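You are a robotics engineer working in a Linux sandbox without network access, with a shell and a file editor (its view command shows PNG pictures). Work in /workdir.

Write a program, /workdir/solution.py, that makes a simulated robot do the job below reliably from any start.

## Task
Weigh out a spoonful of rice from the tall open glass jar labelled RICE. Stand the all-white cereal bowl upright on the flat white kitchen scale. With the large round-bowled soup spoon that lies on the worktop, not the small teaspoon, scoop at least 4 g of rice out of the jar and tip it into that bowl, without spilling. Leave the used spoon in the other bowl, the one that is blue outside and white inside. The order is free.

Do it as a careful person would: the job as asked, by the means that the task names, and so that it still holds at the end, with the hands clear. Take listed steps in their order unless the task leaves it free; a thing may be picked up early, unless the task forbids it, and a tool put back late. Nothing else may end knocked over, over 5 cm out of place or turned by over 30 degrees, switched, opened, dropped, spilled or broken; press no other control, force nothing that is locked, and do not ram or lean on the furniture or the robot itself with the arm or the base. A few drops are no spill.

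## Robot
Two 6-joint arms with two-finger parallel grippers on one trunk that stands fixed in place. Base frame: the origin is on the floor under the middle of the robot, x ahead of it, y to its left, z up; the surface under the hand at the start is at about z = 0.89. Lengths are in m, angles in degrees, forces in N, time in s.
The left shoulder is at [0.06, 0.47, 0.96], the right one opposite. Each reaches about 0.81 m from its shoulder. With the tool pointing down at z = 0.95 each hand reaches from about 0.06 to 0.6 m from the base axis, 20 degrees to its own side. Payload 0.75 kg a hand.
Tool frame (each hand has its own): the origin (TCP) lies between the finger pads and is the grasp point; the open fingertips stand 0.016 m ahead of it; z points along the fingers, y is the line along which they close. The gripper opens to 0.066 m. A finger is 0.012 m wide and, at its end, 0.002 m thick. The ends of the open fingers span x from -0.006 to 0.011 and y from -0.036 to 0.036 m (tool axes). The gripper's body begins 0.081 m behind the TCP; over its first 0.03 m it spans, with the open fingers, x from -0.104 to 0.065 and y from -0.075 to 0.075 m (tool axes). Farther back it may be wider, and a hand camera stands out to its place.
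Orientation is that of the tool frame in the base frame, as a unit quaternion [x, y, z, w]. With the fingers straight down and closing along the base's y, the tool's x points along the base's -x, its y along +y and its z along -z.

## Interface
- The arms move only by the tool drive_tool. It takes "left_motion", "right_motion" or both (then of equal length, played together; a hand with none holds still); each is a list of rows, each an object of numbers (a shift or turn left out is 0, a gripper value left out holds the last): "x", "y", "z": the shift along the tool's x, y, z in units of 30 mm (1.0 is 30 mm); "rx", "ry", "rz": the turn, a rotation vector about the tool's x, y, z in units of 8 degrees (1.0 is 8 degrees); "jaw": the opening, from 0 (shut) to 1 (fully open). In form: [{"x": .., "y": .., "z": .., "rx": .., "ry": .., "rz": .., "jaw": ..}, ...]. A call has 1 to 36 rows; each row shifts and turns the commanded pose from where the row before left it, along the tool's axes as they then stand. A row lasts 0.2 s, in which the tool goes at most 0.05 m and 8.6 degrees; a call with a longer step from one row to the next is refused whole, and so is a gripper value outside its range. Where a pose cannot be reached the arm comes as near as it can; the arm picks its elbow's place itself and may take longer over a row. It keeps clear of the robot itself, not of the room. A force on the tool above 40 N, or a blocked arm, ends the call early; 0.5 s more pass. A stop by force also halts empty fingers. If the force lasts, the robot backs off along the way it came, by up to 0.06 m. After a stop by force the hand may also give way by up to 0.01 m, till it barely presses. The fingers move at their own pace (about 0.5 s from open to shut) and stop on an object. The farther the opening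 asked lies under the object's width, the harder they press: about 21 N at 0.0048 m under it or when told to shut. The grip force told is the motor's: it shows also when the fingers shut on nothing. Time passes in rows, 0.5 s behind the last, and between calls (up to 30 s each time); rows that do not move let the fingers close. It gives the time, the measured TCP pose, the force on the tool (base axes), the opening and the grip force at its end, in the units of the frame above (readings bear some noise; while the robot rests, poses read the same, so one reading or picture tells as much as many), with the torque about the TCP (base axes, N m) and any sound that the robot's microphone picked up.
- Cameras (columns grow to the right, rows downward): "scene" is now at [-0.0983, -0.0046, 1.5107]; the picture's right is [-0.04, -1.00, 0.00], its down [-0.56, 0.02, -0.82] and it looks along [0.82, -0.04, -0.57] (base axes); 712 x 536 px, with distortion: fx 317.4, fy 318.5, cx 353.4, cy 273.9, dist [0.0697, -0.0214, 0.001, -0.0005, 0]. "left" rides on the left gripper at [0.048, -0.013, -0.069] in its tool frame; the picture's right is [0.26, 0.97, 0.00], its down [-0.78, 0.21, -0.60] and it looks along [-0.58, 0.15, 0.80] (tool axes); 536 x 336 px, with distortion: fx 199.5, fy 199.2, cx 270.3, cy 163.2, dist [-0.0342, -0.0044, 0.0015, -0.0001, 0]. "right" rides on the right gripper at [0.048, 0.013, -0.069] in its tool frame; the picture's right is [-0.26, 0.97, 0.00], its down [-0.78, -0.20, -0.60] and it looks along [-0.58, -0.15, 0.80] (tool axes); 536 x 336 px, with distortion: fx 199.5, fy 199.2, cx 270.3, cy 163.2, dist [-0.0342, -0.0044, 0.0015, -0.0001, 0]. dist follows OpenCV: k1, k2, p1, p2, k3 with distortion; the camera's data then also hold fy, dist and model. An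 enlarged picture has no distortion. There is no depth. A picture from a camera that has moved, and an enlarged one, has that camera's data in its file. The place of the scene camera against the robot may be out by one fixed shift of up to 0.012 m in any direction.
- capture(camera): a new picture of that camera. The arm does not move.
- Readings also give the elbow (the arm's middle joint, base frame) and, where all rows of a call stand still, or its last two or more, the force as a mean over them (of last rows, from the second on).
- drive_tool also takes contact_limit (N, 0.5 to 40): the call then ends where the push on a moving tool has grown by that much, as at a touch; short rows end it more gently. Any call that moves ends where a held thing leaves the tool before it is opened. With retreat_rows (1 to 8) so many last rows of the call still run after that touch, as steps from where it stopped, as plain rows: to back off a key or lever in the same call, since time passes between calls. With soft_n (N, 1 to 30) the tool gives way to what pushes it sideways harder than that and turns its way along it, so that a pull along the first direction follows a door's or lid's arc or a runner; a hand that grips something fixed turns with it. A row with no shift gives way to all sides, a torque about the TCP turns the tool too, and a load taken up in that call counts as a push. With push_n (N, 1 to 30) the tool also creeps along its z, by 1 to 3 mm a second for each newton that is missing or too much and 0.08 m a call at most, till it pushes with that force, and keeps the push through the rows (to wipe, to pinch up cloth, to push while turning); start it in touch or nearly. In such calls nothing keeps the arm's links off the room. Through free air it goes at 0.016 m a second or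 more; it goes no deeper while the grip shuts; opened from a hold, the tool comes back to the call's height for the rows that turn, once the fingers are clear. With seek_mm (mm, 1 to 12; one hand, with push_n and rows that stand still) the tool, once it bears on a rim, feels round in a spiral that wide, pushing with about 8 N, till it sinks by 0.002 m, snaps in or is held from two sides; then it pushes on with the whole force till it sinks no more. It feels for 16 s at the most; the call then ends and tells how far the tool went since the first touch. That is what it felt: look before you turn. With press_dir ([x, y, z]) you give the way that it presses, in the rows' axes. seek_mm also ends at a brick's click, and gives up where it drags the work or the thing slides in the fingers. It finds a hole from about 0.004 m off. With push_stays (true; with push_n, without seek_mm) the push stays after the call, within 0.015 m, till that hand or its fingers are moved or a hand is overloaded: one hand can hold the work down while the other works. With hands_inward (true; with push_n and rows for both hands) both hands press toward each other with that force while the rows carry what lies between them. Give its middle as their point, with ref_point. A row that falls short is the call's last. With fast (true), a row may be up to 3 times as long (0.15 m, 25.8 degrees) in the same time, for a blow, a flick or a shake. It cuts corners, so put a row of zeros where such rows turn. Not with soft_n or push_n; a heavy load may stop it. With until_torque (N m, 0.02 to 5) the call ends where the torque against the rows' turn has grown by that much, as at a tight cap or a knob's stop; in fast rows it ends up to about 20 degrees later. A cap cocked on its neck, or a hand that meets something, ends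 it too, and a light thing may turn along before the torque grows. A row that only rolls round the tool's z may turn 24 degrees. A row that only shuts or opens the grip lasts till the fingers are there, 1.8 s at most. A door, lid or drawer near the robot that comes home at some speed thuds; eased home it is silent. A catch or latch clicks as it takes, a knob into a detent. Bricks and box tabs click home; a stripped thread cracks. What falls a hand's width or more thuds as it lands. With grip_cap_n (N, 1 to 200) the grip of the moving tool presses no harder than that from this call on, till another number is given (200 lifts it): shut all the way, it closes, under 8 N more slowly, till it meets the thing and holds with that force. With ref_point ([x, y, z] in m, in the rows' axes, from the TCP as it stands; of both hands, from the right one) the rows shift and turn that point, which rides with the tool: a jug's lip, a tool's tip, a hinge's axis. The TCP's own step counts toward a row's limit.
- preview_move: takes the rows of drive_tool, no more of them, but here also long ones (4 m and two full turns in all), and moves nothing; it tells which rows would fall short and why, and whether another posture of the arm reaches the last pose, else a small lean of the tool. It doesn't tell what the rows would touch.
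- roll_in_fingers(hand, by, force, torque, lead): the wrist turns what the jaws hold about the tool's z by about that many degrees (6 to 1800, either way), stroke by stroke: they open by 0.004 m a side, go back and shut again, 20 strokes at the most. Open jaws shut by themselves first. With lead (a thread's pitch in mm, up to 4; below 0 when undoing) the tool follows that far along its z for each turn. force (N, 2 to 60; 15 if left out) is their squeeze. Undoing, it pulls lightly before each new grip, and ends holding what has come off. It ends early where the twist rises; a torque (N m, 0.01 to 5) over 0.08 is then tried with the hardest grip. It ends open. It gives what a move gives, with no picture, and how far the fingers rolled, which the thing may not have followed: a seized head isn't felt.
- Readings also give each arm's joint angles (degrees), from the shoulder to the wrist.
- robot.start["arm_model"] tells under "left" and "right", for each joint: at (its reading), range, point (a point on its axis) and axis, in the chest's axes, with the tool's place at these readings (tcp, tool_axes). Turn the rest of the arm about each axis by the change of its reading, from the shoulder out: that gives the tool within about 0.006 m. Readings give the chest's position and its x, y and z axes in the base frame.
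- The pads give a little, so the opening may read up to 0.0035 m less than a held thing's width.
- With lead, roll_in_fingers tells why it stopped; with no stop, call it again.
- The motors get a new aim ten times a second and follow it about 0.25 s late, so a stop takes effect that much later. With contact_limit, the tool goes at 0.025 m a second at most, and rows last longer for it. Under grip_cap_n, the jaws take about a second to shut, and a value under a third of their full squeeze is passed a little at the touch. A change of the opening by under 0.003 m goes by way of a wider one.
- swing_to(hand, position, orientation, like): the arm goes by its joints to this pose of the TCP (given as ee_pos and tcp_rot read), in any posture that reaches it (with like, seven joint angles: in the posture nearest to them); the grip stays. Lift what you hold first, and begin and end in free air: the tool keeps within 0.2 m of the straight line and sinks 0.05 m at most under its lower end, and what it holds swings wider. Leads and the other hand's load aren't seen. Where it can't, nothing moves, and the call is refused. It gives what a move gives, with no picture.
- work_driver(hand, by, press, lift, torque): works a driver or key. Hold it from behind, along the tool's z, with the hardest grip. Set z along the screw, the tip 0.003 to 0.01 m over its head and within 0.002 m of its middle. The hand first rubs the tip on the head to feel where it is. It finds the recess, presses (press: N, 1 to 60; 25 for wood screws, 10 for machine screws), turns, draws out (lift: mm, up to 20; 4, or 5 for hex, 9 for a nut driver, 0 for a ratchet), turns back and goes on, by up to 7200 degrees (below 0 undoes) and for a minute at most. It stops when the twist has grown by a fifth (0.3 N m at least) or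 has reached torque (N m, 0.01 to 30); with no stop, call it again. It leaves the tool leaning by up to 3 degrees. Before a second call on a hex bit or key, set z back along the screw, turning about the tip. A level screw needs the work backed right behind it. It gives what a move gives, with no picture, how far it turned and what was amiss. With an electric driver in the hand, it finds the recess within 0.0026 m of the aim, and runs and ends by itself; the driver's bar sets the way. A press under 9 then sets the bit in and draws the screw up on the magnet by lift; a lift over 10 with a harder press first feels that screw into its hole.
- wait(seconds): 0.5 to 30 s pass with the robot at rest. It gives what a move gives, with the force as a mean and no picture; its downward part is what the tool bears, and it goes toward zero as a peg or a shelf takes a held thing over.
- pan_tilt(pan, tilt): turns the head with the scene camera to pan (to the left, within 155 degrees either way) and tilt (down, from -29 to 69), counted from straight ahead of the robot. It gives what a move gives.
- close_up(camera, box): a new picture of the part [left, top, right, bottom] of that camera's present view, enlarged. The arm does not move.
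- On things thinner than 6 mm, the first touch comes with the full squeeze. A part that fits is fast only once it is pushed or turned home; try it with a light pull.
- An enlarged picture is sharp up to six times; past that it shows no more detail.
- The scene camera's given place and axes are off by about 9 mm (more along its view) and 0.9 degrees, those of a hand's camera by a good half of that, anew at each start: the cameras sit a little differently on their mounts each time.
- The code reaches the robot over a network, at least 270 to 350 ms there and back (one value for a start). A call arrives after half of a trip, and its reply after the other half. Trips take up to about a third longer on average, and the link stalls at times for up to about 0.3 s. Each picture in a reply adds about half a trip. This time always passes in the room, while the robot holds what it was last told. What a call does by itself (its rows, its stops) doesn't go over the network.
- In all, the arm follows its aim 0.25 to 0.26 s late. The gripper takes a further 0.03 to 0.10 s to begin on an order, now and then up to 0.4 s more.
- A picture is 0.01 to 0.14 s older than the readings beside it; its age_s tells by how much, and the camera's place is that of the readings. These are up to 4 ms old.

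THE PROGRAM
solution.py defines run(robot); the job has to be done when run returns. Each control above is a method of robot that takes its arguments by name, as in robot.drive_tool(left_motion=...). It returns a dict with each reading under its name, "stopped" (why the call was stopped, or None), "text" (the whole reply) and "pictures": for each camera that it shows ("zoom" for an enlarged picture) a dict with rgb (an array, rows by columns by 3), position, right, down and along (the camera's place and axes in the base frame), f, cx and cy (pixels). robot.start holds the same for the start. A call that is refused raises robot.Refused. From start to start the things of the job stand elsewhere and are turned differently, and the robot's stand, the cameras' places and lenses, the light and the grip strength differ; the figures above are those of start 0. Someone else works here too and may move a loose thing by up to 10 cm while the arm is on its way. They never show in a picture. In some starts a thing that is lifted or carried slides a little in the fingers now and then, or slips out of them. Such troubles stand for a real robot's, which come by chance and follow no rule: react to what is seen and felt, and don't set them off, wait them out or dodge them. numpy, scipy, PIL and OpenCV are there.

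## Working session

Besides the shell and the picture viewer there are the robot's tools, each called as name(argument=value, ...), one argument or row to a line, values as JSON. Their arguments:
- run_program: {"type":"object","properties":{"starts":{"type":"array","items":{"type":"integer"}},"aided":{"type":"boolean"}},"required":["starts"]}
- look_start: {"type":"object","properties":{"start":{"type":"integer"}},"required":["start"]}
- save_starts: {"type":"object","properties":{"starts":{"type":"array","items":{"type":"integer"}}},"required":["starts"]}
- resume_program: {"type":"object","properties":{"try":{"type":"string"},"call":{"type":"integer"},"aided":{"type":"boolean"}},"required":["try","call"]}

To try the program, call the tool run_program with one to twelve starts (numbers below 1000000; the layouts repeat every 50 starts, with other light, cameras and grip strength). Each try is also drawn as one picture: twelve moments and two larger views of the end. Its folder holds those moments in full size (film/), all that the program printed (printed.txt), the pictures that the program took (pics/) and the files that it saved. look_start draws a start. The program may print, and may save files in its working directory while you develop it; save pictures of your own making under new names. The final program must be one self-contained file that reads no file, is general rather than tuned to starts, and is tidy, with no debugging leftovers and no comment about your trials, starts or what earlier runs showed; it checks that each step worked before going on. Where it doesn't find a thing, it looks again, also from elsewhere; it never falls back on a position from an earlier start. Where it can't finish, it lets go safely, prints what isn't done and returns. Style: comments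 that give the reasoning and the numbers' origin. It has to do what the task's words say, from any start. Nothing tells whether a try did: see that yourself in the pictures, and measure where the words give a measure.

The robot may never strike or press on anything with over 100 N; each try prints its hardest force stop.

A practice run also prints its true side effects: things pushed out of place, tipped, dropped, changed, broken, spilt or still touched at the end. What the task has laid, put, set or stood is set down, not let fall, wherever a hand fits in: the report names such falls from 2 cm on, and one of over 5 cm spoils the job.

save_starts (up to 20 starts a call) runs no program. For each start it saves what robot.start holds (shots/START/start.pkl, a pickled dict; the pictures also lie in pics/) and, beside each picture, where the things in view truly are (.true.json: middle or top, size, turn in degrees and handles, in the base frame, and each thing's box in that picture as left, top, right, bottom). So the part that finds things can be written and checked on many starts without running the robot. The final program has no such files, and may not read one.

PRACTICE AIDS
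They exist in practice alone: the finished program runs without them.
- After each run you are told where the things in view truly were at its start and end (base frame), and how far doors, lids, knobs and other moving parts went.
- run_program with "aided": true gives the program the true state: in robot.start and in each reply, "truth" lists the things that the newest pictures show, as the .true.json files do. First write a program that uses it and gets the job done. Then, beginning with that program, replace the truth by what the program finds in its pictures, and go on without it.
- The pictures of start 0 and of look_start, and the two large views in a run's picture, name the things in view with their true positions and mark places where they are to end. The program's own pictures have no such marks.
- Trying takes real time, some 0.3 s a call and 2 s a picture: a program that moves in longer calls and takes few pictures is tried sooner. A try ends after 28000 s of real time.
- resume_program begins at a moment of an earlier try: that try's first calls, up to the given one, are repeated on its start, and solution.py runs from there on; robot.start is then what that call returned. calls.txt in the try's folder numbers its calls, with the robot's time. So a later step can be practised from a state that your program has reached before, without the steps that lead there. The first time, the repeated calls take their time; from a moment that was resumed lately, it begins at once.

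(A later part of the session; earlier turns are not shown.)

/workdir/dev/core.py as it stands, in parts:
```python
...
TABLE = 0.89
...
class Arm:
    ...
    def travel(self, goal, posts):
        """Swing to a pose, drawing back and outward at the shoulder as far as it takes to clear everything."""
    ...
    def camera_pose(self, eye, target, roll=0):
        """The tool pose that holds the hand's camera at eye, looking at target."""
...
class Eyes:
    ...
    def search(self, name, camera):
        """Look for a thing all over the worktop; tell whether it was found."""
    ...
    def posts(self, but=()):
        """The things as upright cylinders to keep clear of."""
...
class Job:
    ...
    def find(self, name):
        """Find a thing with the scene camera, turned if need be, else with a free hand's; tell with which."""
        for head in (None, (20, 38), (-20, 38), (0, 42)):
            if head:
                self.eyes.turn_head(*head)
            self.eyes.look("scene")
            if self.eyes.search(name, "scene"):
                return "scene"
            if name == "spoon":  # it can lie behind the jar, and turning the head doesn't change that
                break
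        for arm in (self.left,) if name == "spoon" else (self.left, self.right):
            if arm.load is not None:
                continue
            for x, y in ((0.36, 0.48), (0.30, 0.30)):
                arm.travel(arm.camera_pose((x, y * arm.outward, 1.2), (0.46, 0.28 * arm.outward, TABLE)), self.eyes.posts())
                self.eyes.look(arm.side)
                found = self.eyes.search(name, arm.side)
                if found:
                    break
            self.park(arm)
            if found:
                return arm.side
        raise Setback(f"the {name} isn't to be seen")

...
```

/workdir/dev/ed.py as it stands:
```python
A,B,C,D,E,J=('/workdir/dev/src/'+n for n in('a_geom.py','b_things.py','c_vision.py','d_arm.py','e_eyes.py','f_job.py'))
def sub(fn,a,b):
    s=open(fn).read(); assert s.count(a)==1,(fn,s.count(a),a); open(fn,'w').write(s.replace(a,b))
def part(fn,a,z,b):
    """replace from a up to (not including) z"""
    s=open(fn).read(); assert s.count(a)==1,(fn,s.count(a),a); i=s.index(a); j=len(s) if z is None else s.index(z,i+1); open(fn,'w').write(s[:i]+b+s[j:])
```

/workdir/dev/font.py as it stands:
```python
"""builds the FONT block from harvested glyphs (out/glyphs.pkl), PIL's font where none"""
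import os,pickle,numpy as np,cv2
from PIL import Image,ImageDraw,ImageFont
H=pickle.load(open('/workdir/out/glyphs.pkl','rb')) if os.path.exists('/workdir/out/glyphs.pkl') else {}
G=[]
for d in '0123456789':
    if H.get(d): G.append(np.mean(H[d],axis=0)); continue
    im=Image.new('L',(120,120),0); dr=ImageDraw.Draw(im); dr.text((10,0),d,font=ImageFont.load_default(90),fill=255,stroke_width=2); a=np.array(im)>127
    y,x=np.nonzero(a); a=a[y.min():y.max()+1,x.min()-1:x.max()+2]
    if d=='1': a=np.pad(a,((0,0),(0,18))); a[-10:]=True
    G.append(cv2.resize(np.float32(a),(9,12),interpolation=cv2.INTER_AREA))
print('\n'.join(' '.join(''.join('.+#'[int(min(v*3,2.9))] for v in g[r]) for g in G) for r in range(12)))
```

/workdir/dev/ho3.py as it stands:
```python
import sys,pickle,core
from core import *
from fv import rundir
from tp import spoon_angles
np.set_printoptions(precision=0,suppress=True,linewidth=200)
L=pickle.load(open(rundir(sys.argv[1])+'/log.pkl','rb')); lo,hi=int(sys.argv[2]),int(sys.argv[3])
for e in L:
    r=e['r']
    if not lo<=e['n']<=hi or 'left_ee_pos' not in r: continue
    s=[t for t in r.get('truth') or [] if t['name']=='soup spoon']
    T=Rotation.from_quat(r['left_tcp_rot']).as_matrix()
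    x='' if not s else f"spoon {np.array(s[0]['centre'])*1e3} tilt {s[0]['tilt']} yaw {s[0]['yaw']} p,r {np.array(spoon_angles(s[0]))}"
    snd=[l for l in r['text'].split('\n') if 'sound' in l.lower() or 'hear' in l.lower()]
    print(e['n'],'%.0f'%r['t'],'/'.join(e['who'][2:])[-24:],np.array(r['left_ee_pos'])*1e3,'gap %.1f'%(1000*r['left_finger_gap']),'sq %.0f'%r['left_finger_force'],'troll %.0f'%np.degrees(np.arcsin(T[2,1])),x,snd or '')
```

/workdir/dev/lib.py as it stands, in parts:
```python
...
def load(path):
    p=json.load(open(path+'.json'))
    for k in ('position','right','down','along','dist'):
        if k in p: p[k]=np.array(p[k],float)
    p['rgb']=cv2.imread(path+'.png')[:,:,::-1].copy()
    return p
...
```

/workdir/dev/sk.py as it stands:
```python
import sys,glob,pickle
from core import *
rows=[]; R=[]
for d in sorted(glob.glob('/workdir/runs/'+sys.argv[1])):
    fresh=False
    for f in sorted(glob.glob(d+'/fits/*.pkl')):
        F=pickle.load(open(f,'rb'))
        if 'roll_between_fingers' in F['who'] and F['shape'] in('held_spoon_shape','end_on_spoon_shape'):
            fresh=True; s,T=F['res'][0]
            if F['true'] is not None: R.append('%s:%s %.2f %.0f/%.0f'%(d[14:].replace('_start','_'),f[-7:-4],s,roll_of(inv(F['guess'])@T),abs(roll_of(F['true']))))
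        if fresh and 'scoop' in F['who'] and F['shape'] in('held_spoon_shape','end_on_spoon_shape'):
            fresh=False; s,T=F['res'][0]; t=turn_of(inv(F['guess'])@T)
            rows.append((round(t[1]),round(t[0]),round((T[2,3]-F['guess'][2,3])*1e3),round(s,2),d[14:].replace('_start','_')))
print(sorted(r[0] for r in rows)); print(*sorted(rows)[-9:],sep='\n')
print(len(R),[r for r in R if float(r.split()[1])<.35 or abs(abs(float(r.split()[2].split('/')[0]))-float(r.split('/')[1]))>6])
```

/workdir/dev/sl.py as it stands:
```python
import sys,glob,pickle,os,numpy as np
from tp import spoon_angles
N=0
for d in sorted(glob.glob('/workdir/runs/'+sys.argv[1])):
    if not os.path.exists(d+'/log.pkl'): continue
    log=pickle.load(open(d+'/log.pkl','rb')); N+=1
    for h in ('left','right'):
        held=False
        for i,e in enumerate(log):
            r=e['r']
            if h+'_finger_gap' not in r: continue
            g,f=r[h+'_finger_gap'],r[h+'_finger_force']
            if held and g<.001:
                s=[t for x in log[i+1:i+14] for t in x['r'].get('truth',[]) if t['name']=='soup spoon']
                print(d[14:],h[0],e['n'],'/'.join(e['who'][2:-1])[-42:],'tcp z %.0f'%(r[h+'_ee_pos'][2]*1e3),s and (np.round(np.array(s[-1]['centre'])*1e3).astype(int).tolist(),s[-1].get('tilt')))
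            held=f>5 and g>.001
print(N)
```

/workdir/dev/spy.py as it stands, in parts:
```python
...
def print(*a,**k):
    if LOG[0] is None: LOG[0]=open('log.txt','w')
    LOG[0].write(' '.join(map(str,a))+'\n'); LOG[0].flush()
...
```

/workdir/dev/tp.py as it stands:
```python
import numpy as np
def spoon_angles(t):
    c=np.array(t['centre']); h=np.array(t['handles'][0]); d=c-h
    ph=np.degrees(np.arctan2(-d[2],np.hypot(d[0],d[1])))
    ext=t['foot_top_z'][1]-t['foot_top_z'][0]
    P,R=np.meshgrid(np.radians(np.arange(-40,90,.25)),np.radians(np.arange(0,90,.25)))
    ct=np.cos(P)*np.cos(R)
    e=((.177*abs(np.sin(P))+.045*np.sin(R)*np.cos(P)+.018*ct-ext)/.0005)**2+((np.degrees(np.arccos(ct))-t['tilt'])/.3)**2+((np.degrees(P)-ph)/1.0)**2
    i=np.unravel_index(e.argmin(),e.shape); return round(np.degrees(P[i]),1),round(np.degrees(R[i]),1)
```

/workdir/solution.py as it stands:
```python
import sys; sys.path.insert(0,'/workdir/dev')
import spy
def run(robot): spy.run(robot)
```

run_program(
  starts=[445,446,448,449,502,505,507,510,513,518,526,533],
  aided=true,
)

```text
start 445: the program ran to its end; ended at 259 s after 147 calls; force stops 0; side effects: none; picture: runs/049_start445/film.png
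truly, at the start (base frame, m): cereal bowl middle [0.475, -0.39, 0.921], turned -149.0 degrees; kitchen scale pan top [0.378, -0.07, 0.908], turned -90.0 degrees; soup spoon middle [0.401, 0.294, 0.899], turned -179.0 degrees; rice jar middle [0.284, 0.084, 0.969], turned -93.0 degrees; cereal bowl middle [0.494, 0.161, 0.921], turned 117.0 degrees; kitchen scale tare button middle [0.274, -0.125, 0.909], slid to -0.0 (shut 0.0, open 0.002); kitchen scale middle [0.36, -0.07, 0.899], turned -90.0 degrees
truly, at the end (base frame, m): cereal bowl middle [0.379, -0.072, 0.939], turned -113.0 degrees; kitchen scale pan top [0.378, -0.07, 0.908], turned -90.0 degrees; soup spoon middle [0.451, 0.19, 0.945], turned -37.0 degrees; rice jar middle [0.284, 0.084, 0.969], turned -93.0 degrees; cereal bowl middle [0.494, 0.161, 0.921], turned 117.0 degrees; teaspoon middle [0.52, 0.8, 0.897], turned -90.0 degrees; over-door hook middle [0.277, -0.828, 0.826], turned -90.0 degrees; mug middle [0.61, 0.552, 0.937], turned -90.0 degrees
truly, parts that move: kitchen scale tare button slides from 0 (shut) to 2 (open) mm: -0 at the start, -0 to -0 on the way, -0 at the end; cutlery drawer slides from 0 (shut) to 420 (open) mm: 0 at the start, 0 to 0 on the way, 0 at the end; cloth drawer slides from 0 (shut) to 420 (open) mm: 0 at the start, 0 to 0 on the way, 0 at the end
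grams 254
grams 262

start 446: the program ran to its end; ended at 299 s after 176 calls; force stops 0; side effects: none; picture: runs/049_start446/film.png
truly, at the start (base frame, m): cereal bowl middle [0.47, -0.279, 0.921], turned -166.0 degrees; kitchen scale pan top [0.378, -0.02, 0.908], turned -90.0 degrees; soup spoon middle [0.38, 0.334, 0.899], turned 25.0 degrees; rice jar middle [0.365, 0.137, 0.969], turned 71.0 degrees; cereal bowl middle [0.603, 0.245, 0.921], turned -114.0 degrees; kitchen scale tare button middle [0.274, -0.075, 0.909], slid to -0.0 (shut 0.0, open 0.002); kitchen scale middle [0.36, -0.02, 0.899], turned -90.0 degrees
truly, at the end (base frame, m): cereal bowl middle [0.378, -0.016, 0.939], turned -134.0 degrees; kitchen scale pan top [0.378, -0.02, 0.908], turned -90.0 degrees; soup spoon middle [0.561, 0.269, 0.944], turned -31.0 degrees; rice jar middle [0.365, 0.137, 0.969], turned 71.0 degrees; cereal bowl middle [0.603, 0.245, 0.921], turned -114.0 degrees; over-door hook middle [0.277, -0.778, 0.826], turned -90.0 degrees; mug middle [0.61, 0.602, 0.937], turned -90.0 degrees; tea towel loop middle [0.272, -0.778, 0.797], turned -90.0 degrees; teaspoon middle [0.52, 0.85, 0.897], turned -90.0 degrees
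truly, parts that move: kitchen scale tare button slides from 0 (shut) to 2 (open) mm: -0 at the start, -0 to -0 on the way, -0 at the end; cutlery drawer slides from 0 (shut) to 420 (open) mm: 0 at the start, 0 to 0 on the way, 0 at the end; cloth drawer slides from 0 (shut) to 420 (open) mm: 0 at the start, 0 to 0 on the way, 0 at the end
grams 254
Looking again: the left hand lost its hold.
grams 254
grams 262

start 448: the program ran to its end; ended at 195 s after 110 calls; force stops 0; side effects: none; picture: runs/049_start448/film.png
truly, at the start (base frame, m): cereal bowl middle [0.391, -0.365, 0.921], turned 106.0 degrees; kitchen scale pan top [0.378, -0.02, 0.908], turned -90.0 degrees; soup spoon middle [0.43, 0.345, 0.899], turned -176.0 degrees; rice jar middle [0.294, 0.189, 0.969], turned 40.0 degrees; cereal bowl middle [0.453, 0.207, 0.921], turned 95.0 degrees; kitchen scale tare button middle [0.274, -0.075, 0.909], slid to -0.0 (shut 0.0, open 0.002); kitchen scale middle [0.36, -0.02, 0.899], turned -90.0 degrees
truly, at the end (base frame, m): cereal bowl middle [0.381, -0.019, 0.939], turned 145.0 degrees; kitchen scale pan top [0.378, -0.02, 0.908], turned -90.0 degrees; soup spoon middle [0.438, 0.256, 0.945], turned -73.0 degrees; rice jar middle [0.294, 0.189, 0.969], turned 40.0 degrees; cereal bowl middle [0.453, 0.207, 0.921], turned 95.0 degrees; over-door hook middle [0.277, -0.778, 0.826], turned -90.0 degrees; mug middle [0.61, 0.602, 0.937], turned -90.0 degrees; tea towel loop middle [0.272, -0.778, 0.797], turned -90.0 degrees; teaspoon middle [0.52, 0.85, 0.897], turned -90.0 degrees
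truly, parts that move: kitchen scale tare button slides from 0 (shut) to 2 (open) mm: -0 at the start, -0 to -0 on the way, -0 at the end; cutlery drawer slides from 0 (shut) to 420 (open) mm: 0 at the start, 0 to 0 on the way, 0 at the end; cloth drawer slides from 0 (shut) to 420 (open) mm: 0 at the start, 0 to 0 on the way, 0 at the end
grams 254
grams 261

start 449: the program ran to its end; ended at 231 s after 136 calls; force stops 0; side effects: none; picture: runs/049_start449/film.png
truly, at the start (base frame, m): cereal bowl middle [0.429, -0.194, 0.921], turned 173.0 degrees; kitchen scale pan top [0.378, -0.02, 0.908], turned -90.0 degrees; soup spoon middle [0.43, 0.35, 0.899], turned -90.0 degrees; rice jar middle [0.34, 0.134, 0.969], turned 12.0 degrees; cereal bowl middle [0.587, 0.204, 0.921], turned 99.0 degrees; kitchen scale tare button middle [0.274, -0.075, 0.909], slid to -0.0 (shut 0.0, open 0.002); kitchen scale middle [0.36, -0.02, 0.899], turned -90.0 degrees
truly, at the end (base frame, m): cereal bowl middle [0.375, -0.013, 0.939], turned -164.0 degrees; kitchen scale pan top [0.378, -0.02, 0.908], turned -90.0 degrees; soup spoon middle [0.543, 0.227, 0.945], turned -24.0 degrees; rice jar middle [0.34, 0.134, 0.969], turned 12.0 degrees; cereal bowl middle [0.587, 0.204, 0.921], turned 99.0 degrees; over-door hook middle [0.277, -0.778, 0.826], turned -90.0 degrees; mug middle [0.61, 0.602, 0.937], turned -90.0 degrees; tea towel loop middle [0.272, -0.778, 0.797], turned -90.0 degrees; teaspoon middle [0.52, 0.85, 0.897], turned -90.0 degrees
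truly, parts that move: kitchen scale tare button slides from 0 (shut) to 2 (open) mm: -0 at the start, -0 to -0 on the way, -0 at the end; cutlery drawer slides from 0 (shut) to 420 (open) mm: 0 at the start, 0 to 0 on the way, 0 at the end; cloth drawer slides from 0 (shut) to 420 (open) mm: 0 at the start, 0 to 0 on the way, 0 at the end
Looking again: the white bowl is no longer where it was.
grams 254
grams 262

start 502: the program ran to its end; ended at 273 s after 169 calls; force stops 0; side effects: none; picture: runs/049_start502/film.png
truly, at the start (base frame, m): cereal bowl middle [0.418, -0.259, 0.921], turned -76.0 degrees; kitchen scale pan top [0.378, -0.02, 0.908], turned -90.0 degrees; soup spoon middle [0.381, 0.382, 0.899], turned -114.0 degrees; rice jar middle [0.29, 0.188, 0.969], turned 70.0 degrees; cereal bowl middle [0.536, 0.251, 0.921], turned -3.0 degrees; kitchen scale tare button middle [0.274, -0.075, 0.909], slid to -0.0 (shut 0.0, open 0.002); kitchen scale middle [0.36, -0.02, 0.899], turned -90.0 degrees
truly, at the end (base frame, m): cereal bowl middle [0.391, -0.021, 0.939], turned -53.0 degrees; kitchen scale pan top [0.378, -0.02, 0.908], turned -90.0 degrees; soup spoon middle [0.491, 0.278, 0.946], turned -30.0 degrees; rice jar middle [0.29, 0.188, 0.969], turned 70.0 degrees; cereal bowl middle [0.536, 0.251, 0.921], turned -3.0 degrees; mug middle [0.61, 0.602, 0.937], turned -90.0 degrees; teaspoon middle [0.52, 0.85, 0.897], turned -90.0 degrees
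truly, parts that move: kitchen scale tare button slides from 0 (shut) to 2 (open) mm: -0 at the start, -0 to -0 on the way, -0 at the end; cutlery drawer slides from 0 (shut) to 420 (open) mm: 0 at the start, 0 to 0 on the way, 0 at the end; cloth drawer slides from 0 (shut) to 420 (open) mm: 0 at the start, 0 to 0 on the way, 0 at the end; kettle switch turns from 0 (shut) to 14 (open) degrees: 0 at the start, 0 to 0 on the way, 0 at the end
grams 254
Looking again: the left hand lost its hold.
grams 254
grams 260

start 505: the program ran to its end; ended at 233 s after 135 calls; force stops 0; side effects: none; picture: runs/049_start505/film.png
truly, at the start (base frame, m): cereal bowl middle [0.533, -0.367, 0.921], turned -118.0 degrees; kitchen scale pan top [0.428, -0.07, 0.908], turned -90.0 degrees; soup spoon middle [0.493, 0.301, 0.899], turned -22.0 degrees; rice jar middle [0.352, 0.153, 0.969], turned -107.0 degrees; cereal bowl middle [0.56, 0.17, 0.921], turned -90.0 degrees; kitchen scale tare button middle [0.324, -0.125, 0.909], slid to -0.0 (shut 0.0, open 0.002); kitchen scale middle [0.41, -0.07, 0.899], turned -90.0 degrees
truly, at the end (base frame, m): cereal bowl middle [0.424, -0.064, 0.939], turned -84.0 degrees; kitchen scale pan top [0.428, -0.07, 0.908], turned -90.0 degrees; soup spoon middle [0.518, 0.196, 0.945], turned -36.0 degrees; rice jar middle [0.352, 0.153, 0.969], turned -107.0 degrees; cereal bowl middle [0.56, 0.17, 0.921], turned -90.0 degrees; over-door hook middle [0.327, -0.828, 0.826], turned -90.0 degrees
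truly, parts that move: kitchen scale tare button slides from 0 (shut) to 2 (open) mm: -0 at the start, -0 to -0 on the way, -0 at the end; cutlery drawer slides from 0 (shut) to 420 (open) mm: 0 at the start, 0 to 0 on the way, 0 at the end; cloth drawer slides from 0 (shut) to 420 (open) mm: 0 at the start, 0 to 0 on the way, 0 at the end
Looking again: the white bowl isn't where it was seen.
grams 254
grams 260

start 507: the program ran to its end; ended at 243 s after 145 calls; force stops 0; side effects: none; picture: runs/049_start507/film.png
truly, at the start (base frame, m): cereal bowl middle [0.535, -0.266, 0.921], turned 17.0 degrees; kitchen scale pan top [0.378, 0.03, 0.908], turned -90.0 degrees; soup spoon middle [0.475, 0.386, 0.899], turned -95.0 degrees; rice jar middle [0.348, 0.26, 0.969], turned 122.0 degrees; cereal bowl middle [0.606, 0.282, 0.921], turned 4.0 degrees; kitchen scale middle [0.36, 0.03, 0.899], turned -90.0 degrees; kitchen scale tare button middle [0.274, -0.025, 0.909], slid to -0.0 (shut 0.0, open 0.002); over-door hook middle [0.277, -0.728, 0.826], turned -90.0 degrees; tea towel loop middle [0.272, -0.728, 0.797], turned -90.0 degrees
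truly, at the end (base frame, m): cereal bowl middle [0.386, 0.024, 0.939], turned 47.0 degrees; kitchen scale pan top [0.378, 0.03, 0.908], turned -90.0 degrees; soup spoon middle [0.559, 0.298, 0.944], turned -22.0 degrees; rice jar middle [0.348, 0.26, 0.969], turned 122.0 degrees; cereal bowl middle [0.606, 0.282, 0.921], turned 4.0 degrees; over-door hook middle [0.277, -0.728, 0.826], turned -90.0 degrees; tea towel loop middle [0.272, -0.728, 0.797], turned -90.0 degrees; mug middle [0.61, 0.652, 0.937], turned -90.0 degrees
truly, parts that move: kitchen scale tare button slides from 0 (shut) to 2 (open) mm: -0 at the start, -0 to -0 on the way, -0 at the end; cutlery drawer slides from 0 (shut) to 420 (open) mm: 0 at the start, 0 to 0 on the way, 0 at the end; cloth drawer slides from 0 (shut) to 420 (open) mm: 0 at the start, 0 to 0 on the way, 0 at the end
grams 254
Looking again: the spoon isn't where it was seen.
grams 254
grams 262

start 510: the program ran to its end; ended at 245 s after 140 calls; force stops 0; side effects: none; picture: runs/049_start510/film.png
truly, at the start (base frame, m): cereal bowl middle [0.517, -0.272, 0.921], turned 78.0 degrees; kitchen scale pan top [0.428, 0.03, 0.908], turned -90.0 degrees; soup spoon middle [0.515, 0.401, 0.899], turned 176.0 degrees; rice jar middle [0.394, 0.181, 0.969], turned -85.0 degrees; cereal bowl middle [0.612, 0.24, 0.921], turned -87.0 degrees; kitchen scale tare button middle [0.324, -0.025, 0.909], slid to -0.0 (shut 0.0, open 0.002); kitchen scale middle [0.41, 0.03, 0.899], turned -90.0 degrees
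truly, at the end (base frame, m): cereal bowl middle [0.434, 0.039, 0.939], turned 105.0 degrees; soup spoon middle [0.565, 0.256, 0.945], turned -21.0 degrees; rice jar middle [0.394, 0.181, 0.969], turned -85.0 degrees; cereal bowl middle [0.612, 0.24, 0.921], turned -87.0 degrees; over-door hook middle [0.327, -0.728, 0.826], turned -90.0 degrees; tea towel loop middle [0.322, -0.728, 0.797], turned -90.0 degrees
truly, parts that move: kitchen scale tare button slides from 0 (shut) to 2 (open) mm: -0 at the start, -0 to -0 on the way, -0 at the end; cutlery drawer slides from 0 (shut) to 420 (open) mm: 0 at the start, 0 to 0 on the way, 0 at the end; cloth drawer slides from 0 (shut) to 420 (open) mm: 0 at the start, 0 to 0 on the way, 0 at the end
grams 254
grams 263

start 513: the program ran to its end; ended at 190 s after 109 calls; force stops 0; side effects: none; picture: runs/049_start513/film.png
truly, at the start (base frame, m): cereal bowl middle [0.481, -0.244, 0.921], turned -122.0 degrees; kitchen scale pan top [0.378, 0.03, 0.908], turned -90.0 degrees; soup spoon middle [0.391, 0.374, 0.899], turned 2.0 degrees; rice jar middle [0.396, 0.229, 0.969], turned 125.0 degrees; cereal bowl middle [0.588, 0.313, 0.921], turned -161.0 degrees; kitchen scale middle [0.36, 0.03, 0.899], turned -90.0 degrees; kitchen scale tare button middle [0.274, -0.025, 0.909], slid to -0.0 (shut 0.0, open 0.002); over-door hook middle [0.277, -0.728, 0.826], turned -90.0 degrees; tea towel loop middle [0.272, -0.728, 0.797], turned -90.0 degrees
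truly, at the end (base frame, m): cereal bowl middle [0.394, 0.033, 0.939], turned -97.0 degrees; soup spoon middle [0.541, 0.329, 0.945], turned -18.0 degrees; rice jar middle [0.396, 0.229, 0.969], turned 125.0 degrees; cereal bowl middle [0.588, 0.313, 0.921], turned -161.0 degrees; over-door hook middle [0.277, -0.728, 0.826], turned -90.0 degrees; tea towel loop middle [0.272, -0.728, 0.797], turned -90.0 degrees; mug middle [0.61, 0.652, 0.937], turned -90.0 degrees
truly, parts that move: kitchen scale tare button slides from 0 (shut) to 2 (open) mm: -0 at the start, -0 to -0 on the way, -0 at the end; cutlery drawer slides from 0 (shut) to 420 (open) mm: 0 at the start, 0 to 0 on the way, 0 at the end
grams 254
grams 263

start 518: the program ran to its end; ended at 209 s after 123 calls; force stops 0; side effects: none; picture: runs/049_start518/film.png
truly, at the start (base frame, m): cereal bowl middle [0.572, -0.332, 0.921], turned 146.0 degrees; kitchen scale pan top [0.428, 0.03, 0.908], turned -90.0 degrees; soup spoon middle [0.421, 0.388, 0.899], turned -63.0 degrees; rice jar middle [0.42, 0.23, 0.969], turned -90.0 degrees; cereal bowl middle [0.659, 0.304, 0.921], turned -32.0 degrees; kitchen scale tare button middle [0.324, -0.025, 0.909], slid to -0.0 (shut 0.0, open 0.002); kitchen scale middle [0.41, 0.03, 0.899], turned -90.0 degrees
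truly, at the end (base frame, m): cereal bowl middle [0.427, 0.037, 0.939], turned -175.0 degrees; kitchen scale pan top [0.428, 0.03, 0.908], turned -90.0 degrees; soup spoon middle [0.612, 0.324, 0.945], turned -17.0 degrees; rice jar middle [0.42, 0.23, 0.969], turned -90.0 degrees; cereal bowl middle [0.659, 0.304, 0.921], turned -32.0 degrees; over-door hook middle [0.327, -0.728, 0.826], turned -90.0 degrees; tea towel loop middle [0.322, -0.728, 0.797], turned -90.0 degrees
truly, parts that move: kitchen scale tare button slides from 0 (shut) to 2 (open) mm: -0 at the start, -0 to -0 on the way, -0 at the end; cutlery drawer slides from 0 (shut) to 420 (open) mm: 0 at the start, 0 to 0 on the way, 0 at the end; cloth drawer slides from 0 (shut) to 420 (open) mm: 0 at the start, 0 to 0 on the way, 0 at the end
grams 254
grams 262

start 526: the program ran to its end; ended at 215 s after 125 calls; force stops 0; side effects: none; picture: runs/049_start526/film.png
truly, at the start (base frame, m): cereal bowl middle [0.472, -0.184, 0.921], turned -12.0 degrees; kitchen scale pan top [0.378, 0.03, 0.908], turned -90.0 degrees; soup spoon middle [0.391, 0.345, 0.899], turned -60.0 degrees; rice jar middle [0.365, 0.197, 0.969], turned -176.0 degrees; cereal bowl middle [0.579, 0.249, 0.921], turned 61.0 degrees; kitchen scale middle [0.36, 0.03, 0.899], turned -90.0 degrees; kitchen scale tare button middle [0.274, -0.025, 0.909], slid to -0.0 (shut 0.0, open 0.002)
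truly, at the end (base frame, m): cereal bowl middle [0.379, 0.031, 0.939], turned 5.0 degrees; kitchen scale pan top [0.378, 0.03, 0.908], turned -90.0 degrees; soup spoon middle [0.534, 0.265, 0.944], turned -21.0 degrees; rice jar middle [0.365, 0.197, 0.969], turned -176.0 degrees; cereal bowl middle [0.579, 0.249, 0.921], turned 61.0 degrees; mug middle [0.61, 0.652, 0.937], turned -90.0 degrees
truly, parts that move: kitchen scale tare button slides from 0 (shut) to 2 (open) mm: -0 at the start, -0 to -0 on the way, -0 at the end; cutlery drawer slides from 0 (shut) to 420 (open) mm: 0 at the start, 0 to 0 on the way, 0 at the end; cloth drawer slides from 0 (shut) to 420 (open) mm: 0 at the start, 0 to 0 on the way, 0 at the end
grams 254
grams 263

start 533: the program ran to its end; ended at 211 s after 128 calls; force stops 0; side effects: none; picture: runs/049_start533/film.png
truly, at the start (base frame, m): cereal bowl middle [0.414, -0.451, 0.921], turned 126.0 degrees; kitchen scale pan top [0.378, -0.07, 0.908], turned -90.0 degrees; soup spoon middle [0.373, 0.252, 0.899], turned -9.0 degrees; rice jar middle [0.342, 0.086, 0.969], turned 180.0 degrees; cereal bowl middle [0.557, 0.156, 0.921], turned 174.0 degrees; kitchen scale tare button middle [0.274, -0.125, 0.909], slid to -0.0 (shut 0.0, open 0.002); kitchen scale middle [0.36, -0.07, 0.899], turned -90.0 degrees; mug middle [0.61, 0.552, 0.937], turned -90.0 degrees
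truly, at the end (base frame, m): cereal bowl middle [0.391, -0.077, 0.939], turned 171.0 degrees; kitchen scale pan top [0.378, -0.07, 0.908], turned -90.0 degrees; soup spoon middle [0.517, 0.183, 0.944], turned -36.0 degrees; rice jar middle [0.342, 0.086, 0.969], turned 180.0 degrees; cereal bowl middle [0.557, 0.156, 0.921], turned 174.0 degrees; teaspoon middle [0.52, 0.8, 0.897], turned -90.0 degrees; over-door hook middle [0.277, -0.828, 0.826], turned -90.0 degrees; mug middle [0.61, 0.552, 0.937], turned -90.0 degrees
truly, parts that move: kitchen scale tare button slides from 0 (shut) to 2 (open) mm: -0 at the start, -0 to -0 on the way, -0 at the end; cutlery drawer slides from 0 (shut) to 420 (open) mm: 0 at the start, 0 to 0 on the way, 0 at the end
Looking again: the white bowl isn't where it was seen.
grams 254
grams 263
```

```bash
cd /workdir/dev; python3 sk.py '049*' | tail -3; python3 sl.py '049*'
```

```text
(6, -1, -18, 0.85, '049_518')
(7, 0, -13, 0.82, '049_502')
14 []
049_start446 l 73 take_spoon/glide tcp z 964 ([365, 327, 899], 0)
049_start502 l 68 weigh_out_rice/scoop/carry/glide tcp z 1097 ([409, 439, 899], 4)
12
```

```bash
cd /workdir/dev; python3 ho3.py 049_start502 58 71; python3 - <<'E'
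import pickle
for r,ns in (('049_start502',(68,69)),('049_start446',(73,74))):
    L=pickle.load(open(f'/workdir/runs/{r}/log.pkl','rb'))
    for c in L:
        if c['n'] in ns: print(r,c['n'],c['name'],c['r']['stopped'],c['r']['left_finger_gap'],c['r']['left_finger_force'],c['r']['text'][:150].replace('\n',' | '))
E
python3 sl.py '04*'
```

```text
58 92 on/close_on_handle/drive [391. 408. 908.] gap 40.0 sq 0 troll -0 spoon [381. 382. 899.] tilt 0 yaw -114.0 p,r [0. 0.] 
59 93 andle/grip/set_jaw/drive [390. 408. 908.] gap 7.8 sq 28 troll -0 spoon [380. 382. 899.] tilt 0 yaw -113.0 p,r [-0.  0.] 
60 95 ip/release/set_jaw/drive [390. 408. 909.] gap 40.1 sq 0 troll -0 spoon [380. 382. 899.] tilt 0 yaw -113.0 p,r [0. 0.] 
63 98 quare_grip/set_jaw/drive [390. 408. 909.] gap 16.8 sq 0 troll -0 spoon [380. 382. 899.] tilt 0 yaw -113.0 p,r [0. 0.] 
64 101 _handle/press_down/drive [390. 408. 908.] gap 16.7 sq 0 troll 0 spoon [380. 382. 899.] tilt 0 yaw -113.0 p,r [0. 0.] 
65 102 ip/close_on_handle/drive [389. 408. 908.] gap 17.1 sq 0 troll -0 spoon [380. 382. 899.] tilt 0 yaw -113.0 p,r [0. 0.] 
66 104 andle/grip/set_jaw/drive [389. 408. 908.] gap 8.1 sq 29 troll -0 spoon [379. 382. 899.] tilt 1 yaw -114.0 p,r [0. 1.] 
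67 107 take_spoon/glide/drive [393. 408. 968.] gap 8.1 sq 29 troll -1 spoon [382. 383. 959.] tilt 1 yaw -114.0 p,r [-1.  1.] 
68 109 /scoop/carry/glide/drive [ 394.  406. 1097.] gap 0.1 sq 23 troll 0 spoon [409. 439. 899.] tilt 4 yaw -112.0 p,r [-0.  4.] 
69 111 /carry/glide/drive/check [ 394.  406. 1096.] gap 0.1 sq 23 troll 0 spoon [409. 439. 899.] tilt 4 yaw -112.0 p,r [-0.  4.] 
70 114 set_jaw/drive [ 394.  406. 1096.] gap 40.1 sq 0 troll 0 spoon [409. 439. 899.] tilt 4 yaw -112.0 p,r [-0.  4.] 
71 116 rise/drive [ 401.  420. 1130.] gap 40.1 sq 0 troll 0 spoon [409. 439. 899.] tilt 4 yaw -112.0 p,r [-0.  4.] 
049_start502 68 drive_tool stopped in row 9 (left hand): the held thing left the tool; the commanded pose is now the measured one 0.0001 22.7 t: 109.3 | left_ee_pos: [0.3937, 0.4058, 1.0967] | left_tcp_rot: [0.781, 0.487, -0.331, 0.207] | left_ft_force: [-15.1, -3.4, -7.7] | left_ft_torque: [-0.03, 
049_start502 69 wait None 0.0001 23.1 t: 111.2 | left_ee_pos: [0.3942, 0.4064, 1.096] | left_tcp_rot: [0.782, 0.486, -0.331, 0.207] | left_ft_force: [-13.6, -2.6, -5.7] | left_mean force: [-14.53,
049_start446 73 drive_tool None 0.0 21.2 t: 121.7 | left_ee_pos: [0.3497, 0.3116, 0.9635] | left_tcp_rot: [-0.165, 0.908, 0.072, 0.379] | left_ft_force: [-3.2, 7.3, -5.1] | left_ft_torque: [-0.25, -0
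049_start446 74 wait None 0.0 20.9 t: 123.5 | left_ee_pos: [0.3498, 0.3113, 0.964] | left_tcp_rot: [-0.166, 0.908, 0.072, 0.378] | left_ft_force: [-3.0, 6.5, -3.3] | left_mean force: [-2.78, 6.
046_start409 l 128 take_spoon/glide tcp z 965 ([411, 364, 899], 4)
046_start414 l 90 weigh_out_rice/scoop/carry/travel tcp z 1064 ([276, 369, 894], 8)
046_start414 l 163 take_spoon/glide tcp z 971 ([334, 370, 899], 0)
047_start422 l 115 weigh_out_rice/pour/carry/glide tcp z 1152 ([298, 171, 1050], 49)
047_start428 l 94 take_spoon/glide tcp z 965 ([410, 328, 899], 13)
048_start436 l 82 take_spoon/glide tcp z 961 ([458, 323, 899], 0)
049_start446 l 73 take_spoon/glide tcp z 964 ([365, 327, 899], 0)
049_start502 l 68 weigh_out_rice/scoop/carry/glide tcp z 1097 ([409, 439, 899], 4)
65
```

```bash
cd /workdir/dev; cat > lint.py <<'E'
import ast,re,collections
s=open('/workdir/dev/core.py').read(); t=ast.parse(s)
print('long',[(i+1,len(l)) for i,l in enumerate(s.split('\n')) if len(l)>122])
words=collections.Counter(re.findall(r'[A-Za-z_]\w*',s))
for n in ast.walk(t):
    if isinstance(n,(ast.FunctionDef,ast.ClassDef)) and words[n.name]<2: print('unused def',n.name)
    if isinstance(n,ast.FunctionDef):
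        st={x.id for x in ast.walk(n) if isinstance(x,ast.Name) and isinstance(x.ctx,ast.Store)}|{a.arg for a in n.args.args}
        ld={x.id for x in ast.walk(n) if isinstance(x,ast.Name) and isinstance(x.ctx,ast.Load)}
        if st-ld-{'_','self'}: print('unused in',n.name,st-ld-{'_','self'})
ld={x.id for x in ast.walk(t) if isinstance(x,ast.Name) and isinstance(x.ctx,ast.Load)}
for n in t.body:
    if isinstance(n,ast.Assign):
        for x in ast.walk(n):
            if isinstance(x,ast.Name) and isinstance(x.ctx,ast.Store) and x.id not in ld: print('unused global',x.id)
    if isinstance(n,(ast.Import,ast.ImportFrom)):
        for a in n.names:
            if (a.asname or a.name) not in ld: print('unused import',a.name)
al={x.attr for x in ast.walk(t) if isinstance(x,ast.Attribute) and isinstance(x.ctx,ast.Load)}
print('attr never read',{x.attr for x in ast.walk(t) if isinstance(x,ast.Attribute) and isinstance(x.ctx,ast.Store)}-al)
print('blank runs',[s[:m.start()].count('\n') for m in re.finditer(r'\n{4,}',s)], 'trailing',sum(l!=l.rstrip() for l in s.split('\n')))
print([l for l in s.split('\n') if re.search(r'trial|start \d|earlier run|debug|truth|open\(',l)])
E
python3 lint.py; cat build.sh
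```

```text
long [(999, 124)]
unused in display_shape {'eye'}
attr never read set()
blank runs [] trailing 0
[]
cd /workdir/dev; python3 font.py > font.txt; cat src/*.py | sed -e '/@@FONT@@/{r font.txt' -e 'd}' > core.py
```

```bash
cd /workdir/dev; sed -n 999p core.py; cat > e_.py <<'E'
from ed import *
sub(J,'''                arm.travel(arm.camera_pose((x, y * arm.outward, 1.2), (0.46, 0.28 * arm.outward, TABLE)), self.eyes.posts())
''','''                post = arm.camera_pose((x, y * arm.outward, 1.2), (0.46, 0.28 * arm.outward, TABLE))
                arm.travel(post, self.eyes.posts())
''')
E
python3 e_.py; sh build.sh; python3 lint.py | head -1; cp -r src src_v50; cp core.py ../solution.py
```

```text
                arm.travel(arm.camera_pose((x, y * arm.outward, 1.2), (0.46, 0.28 * arm.outward, TABLE)), self.eyes.posts())
long []
```

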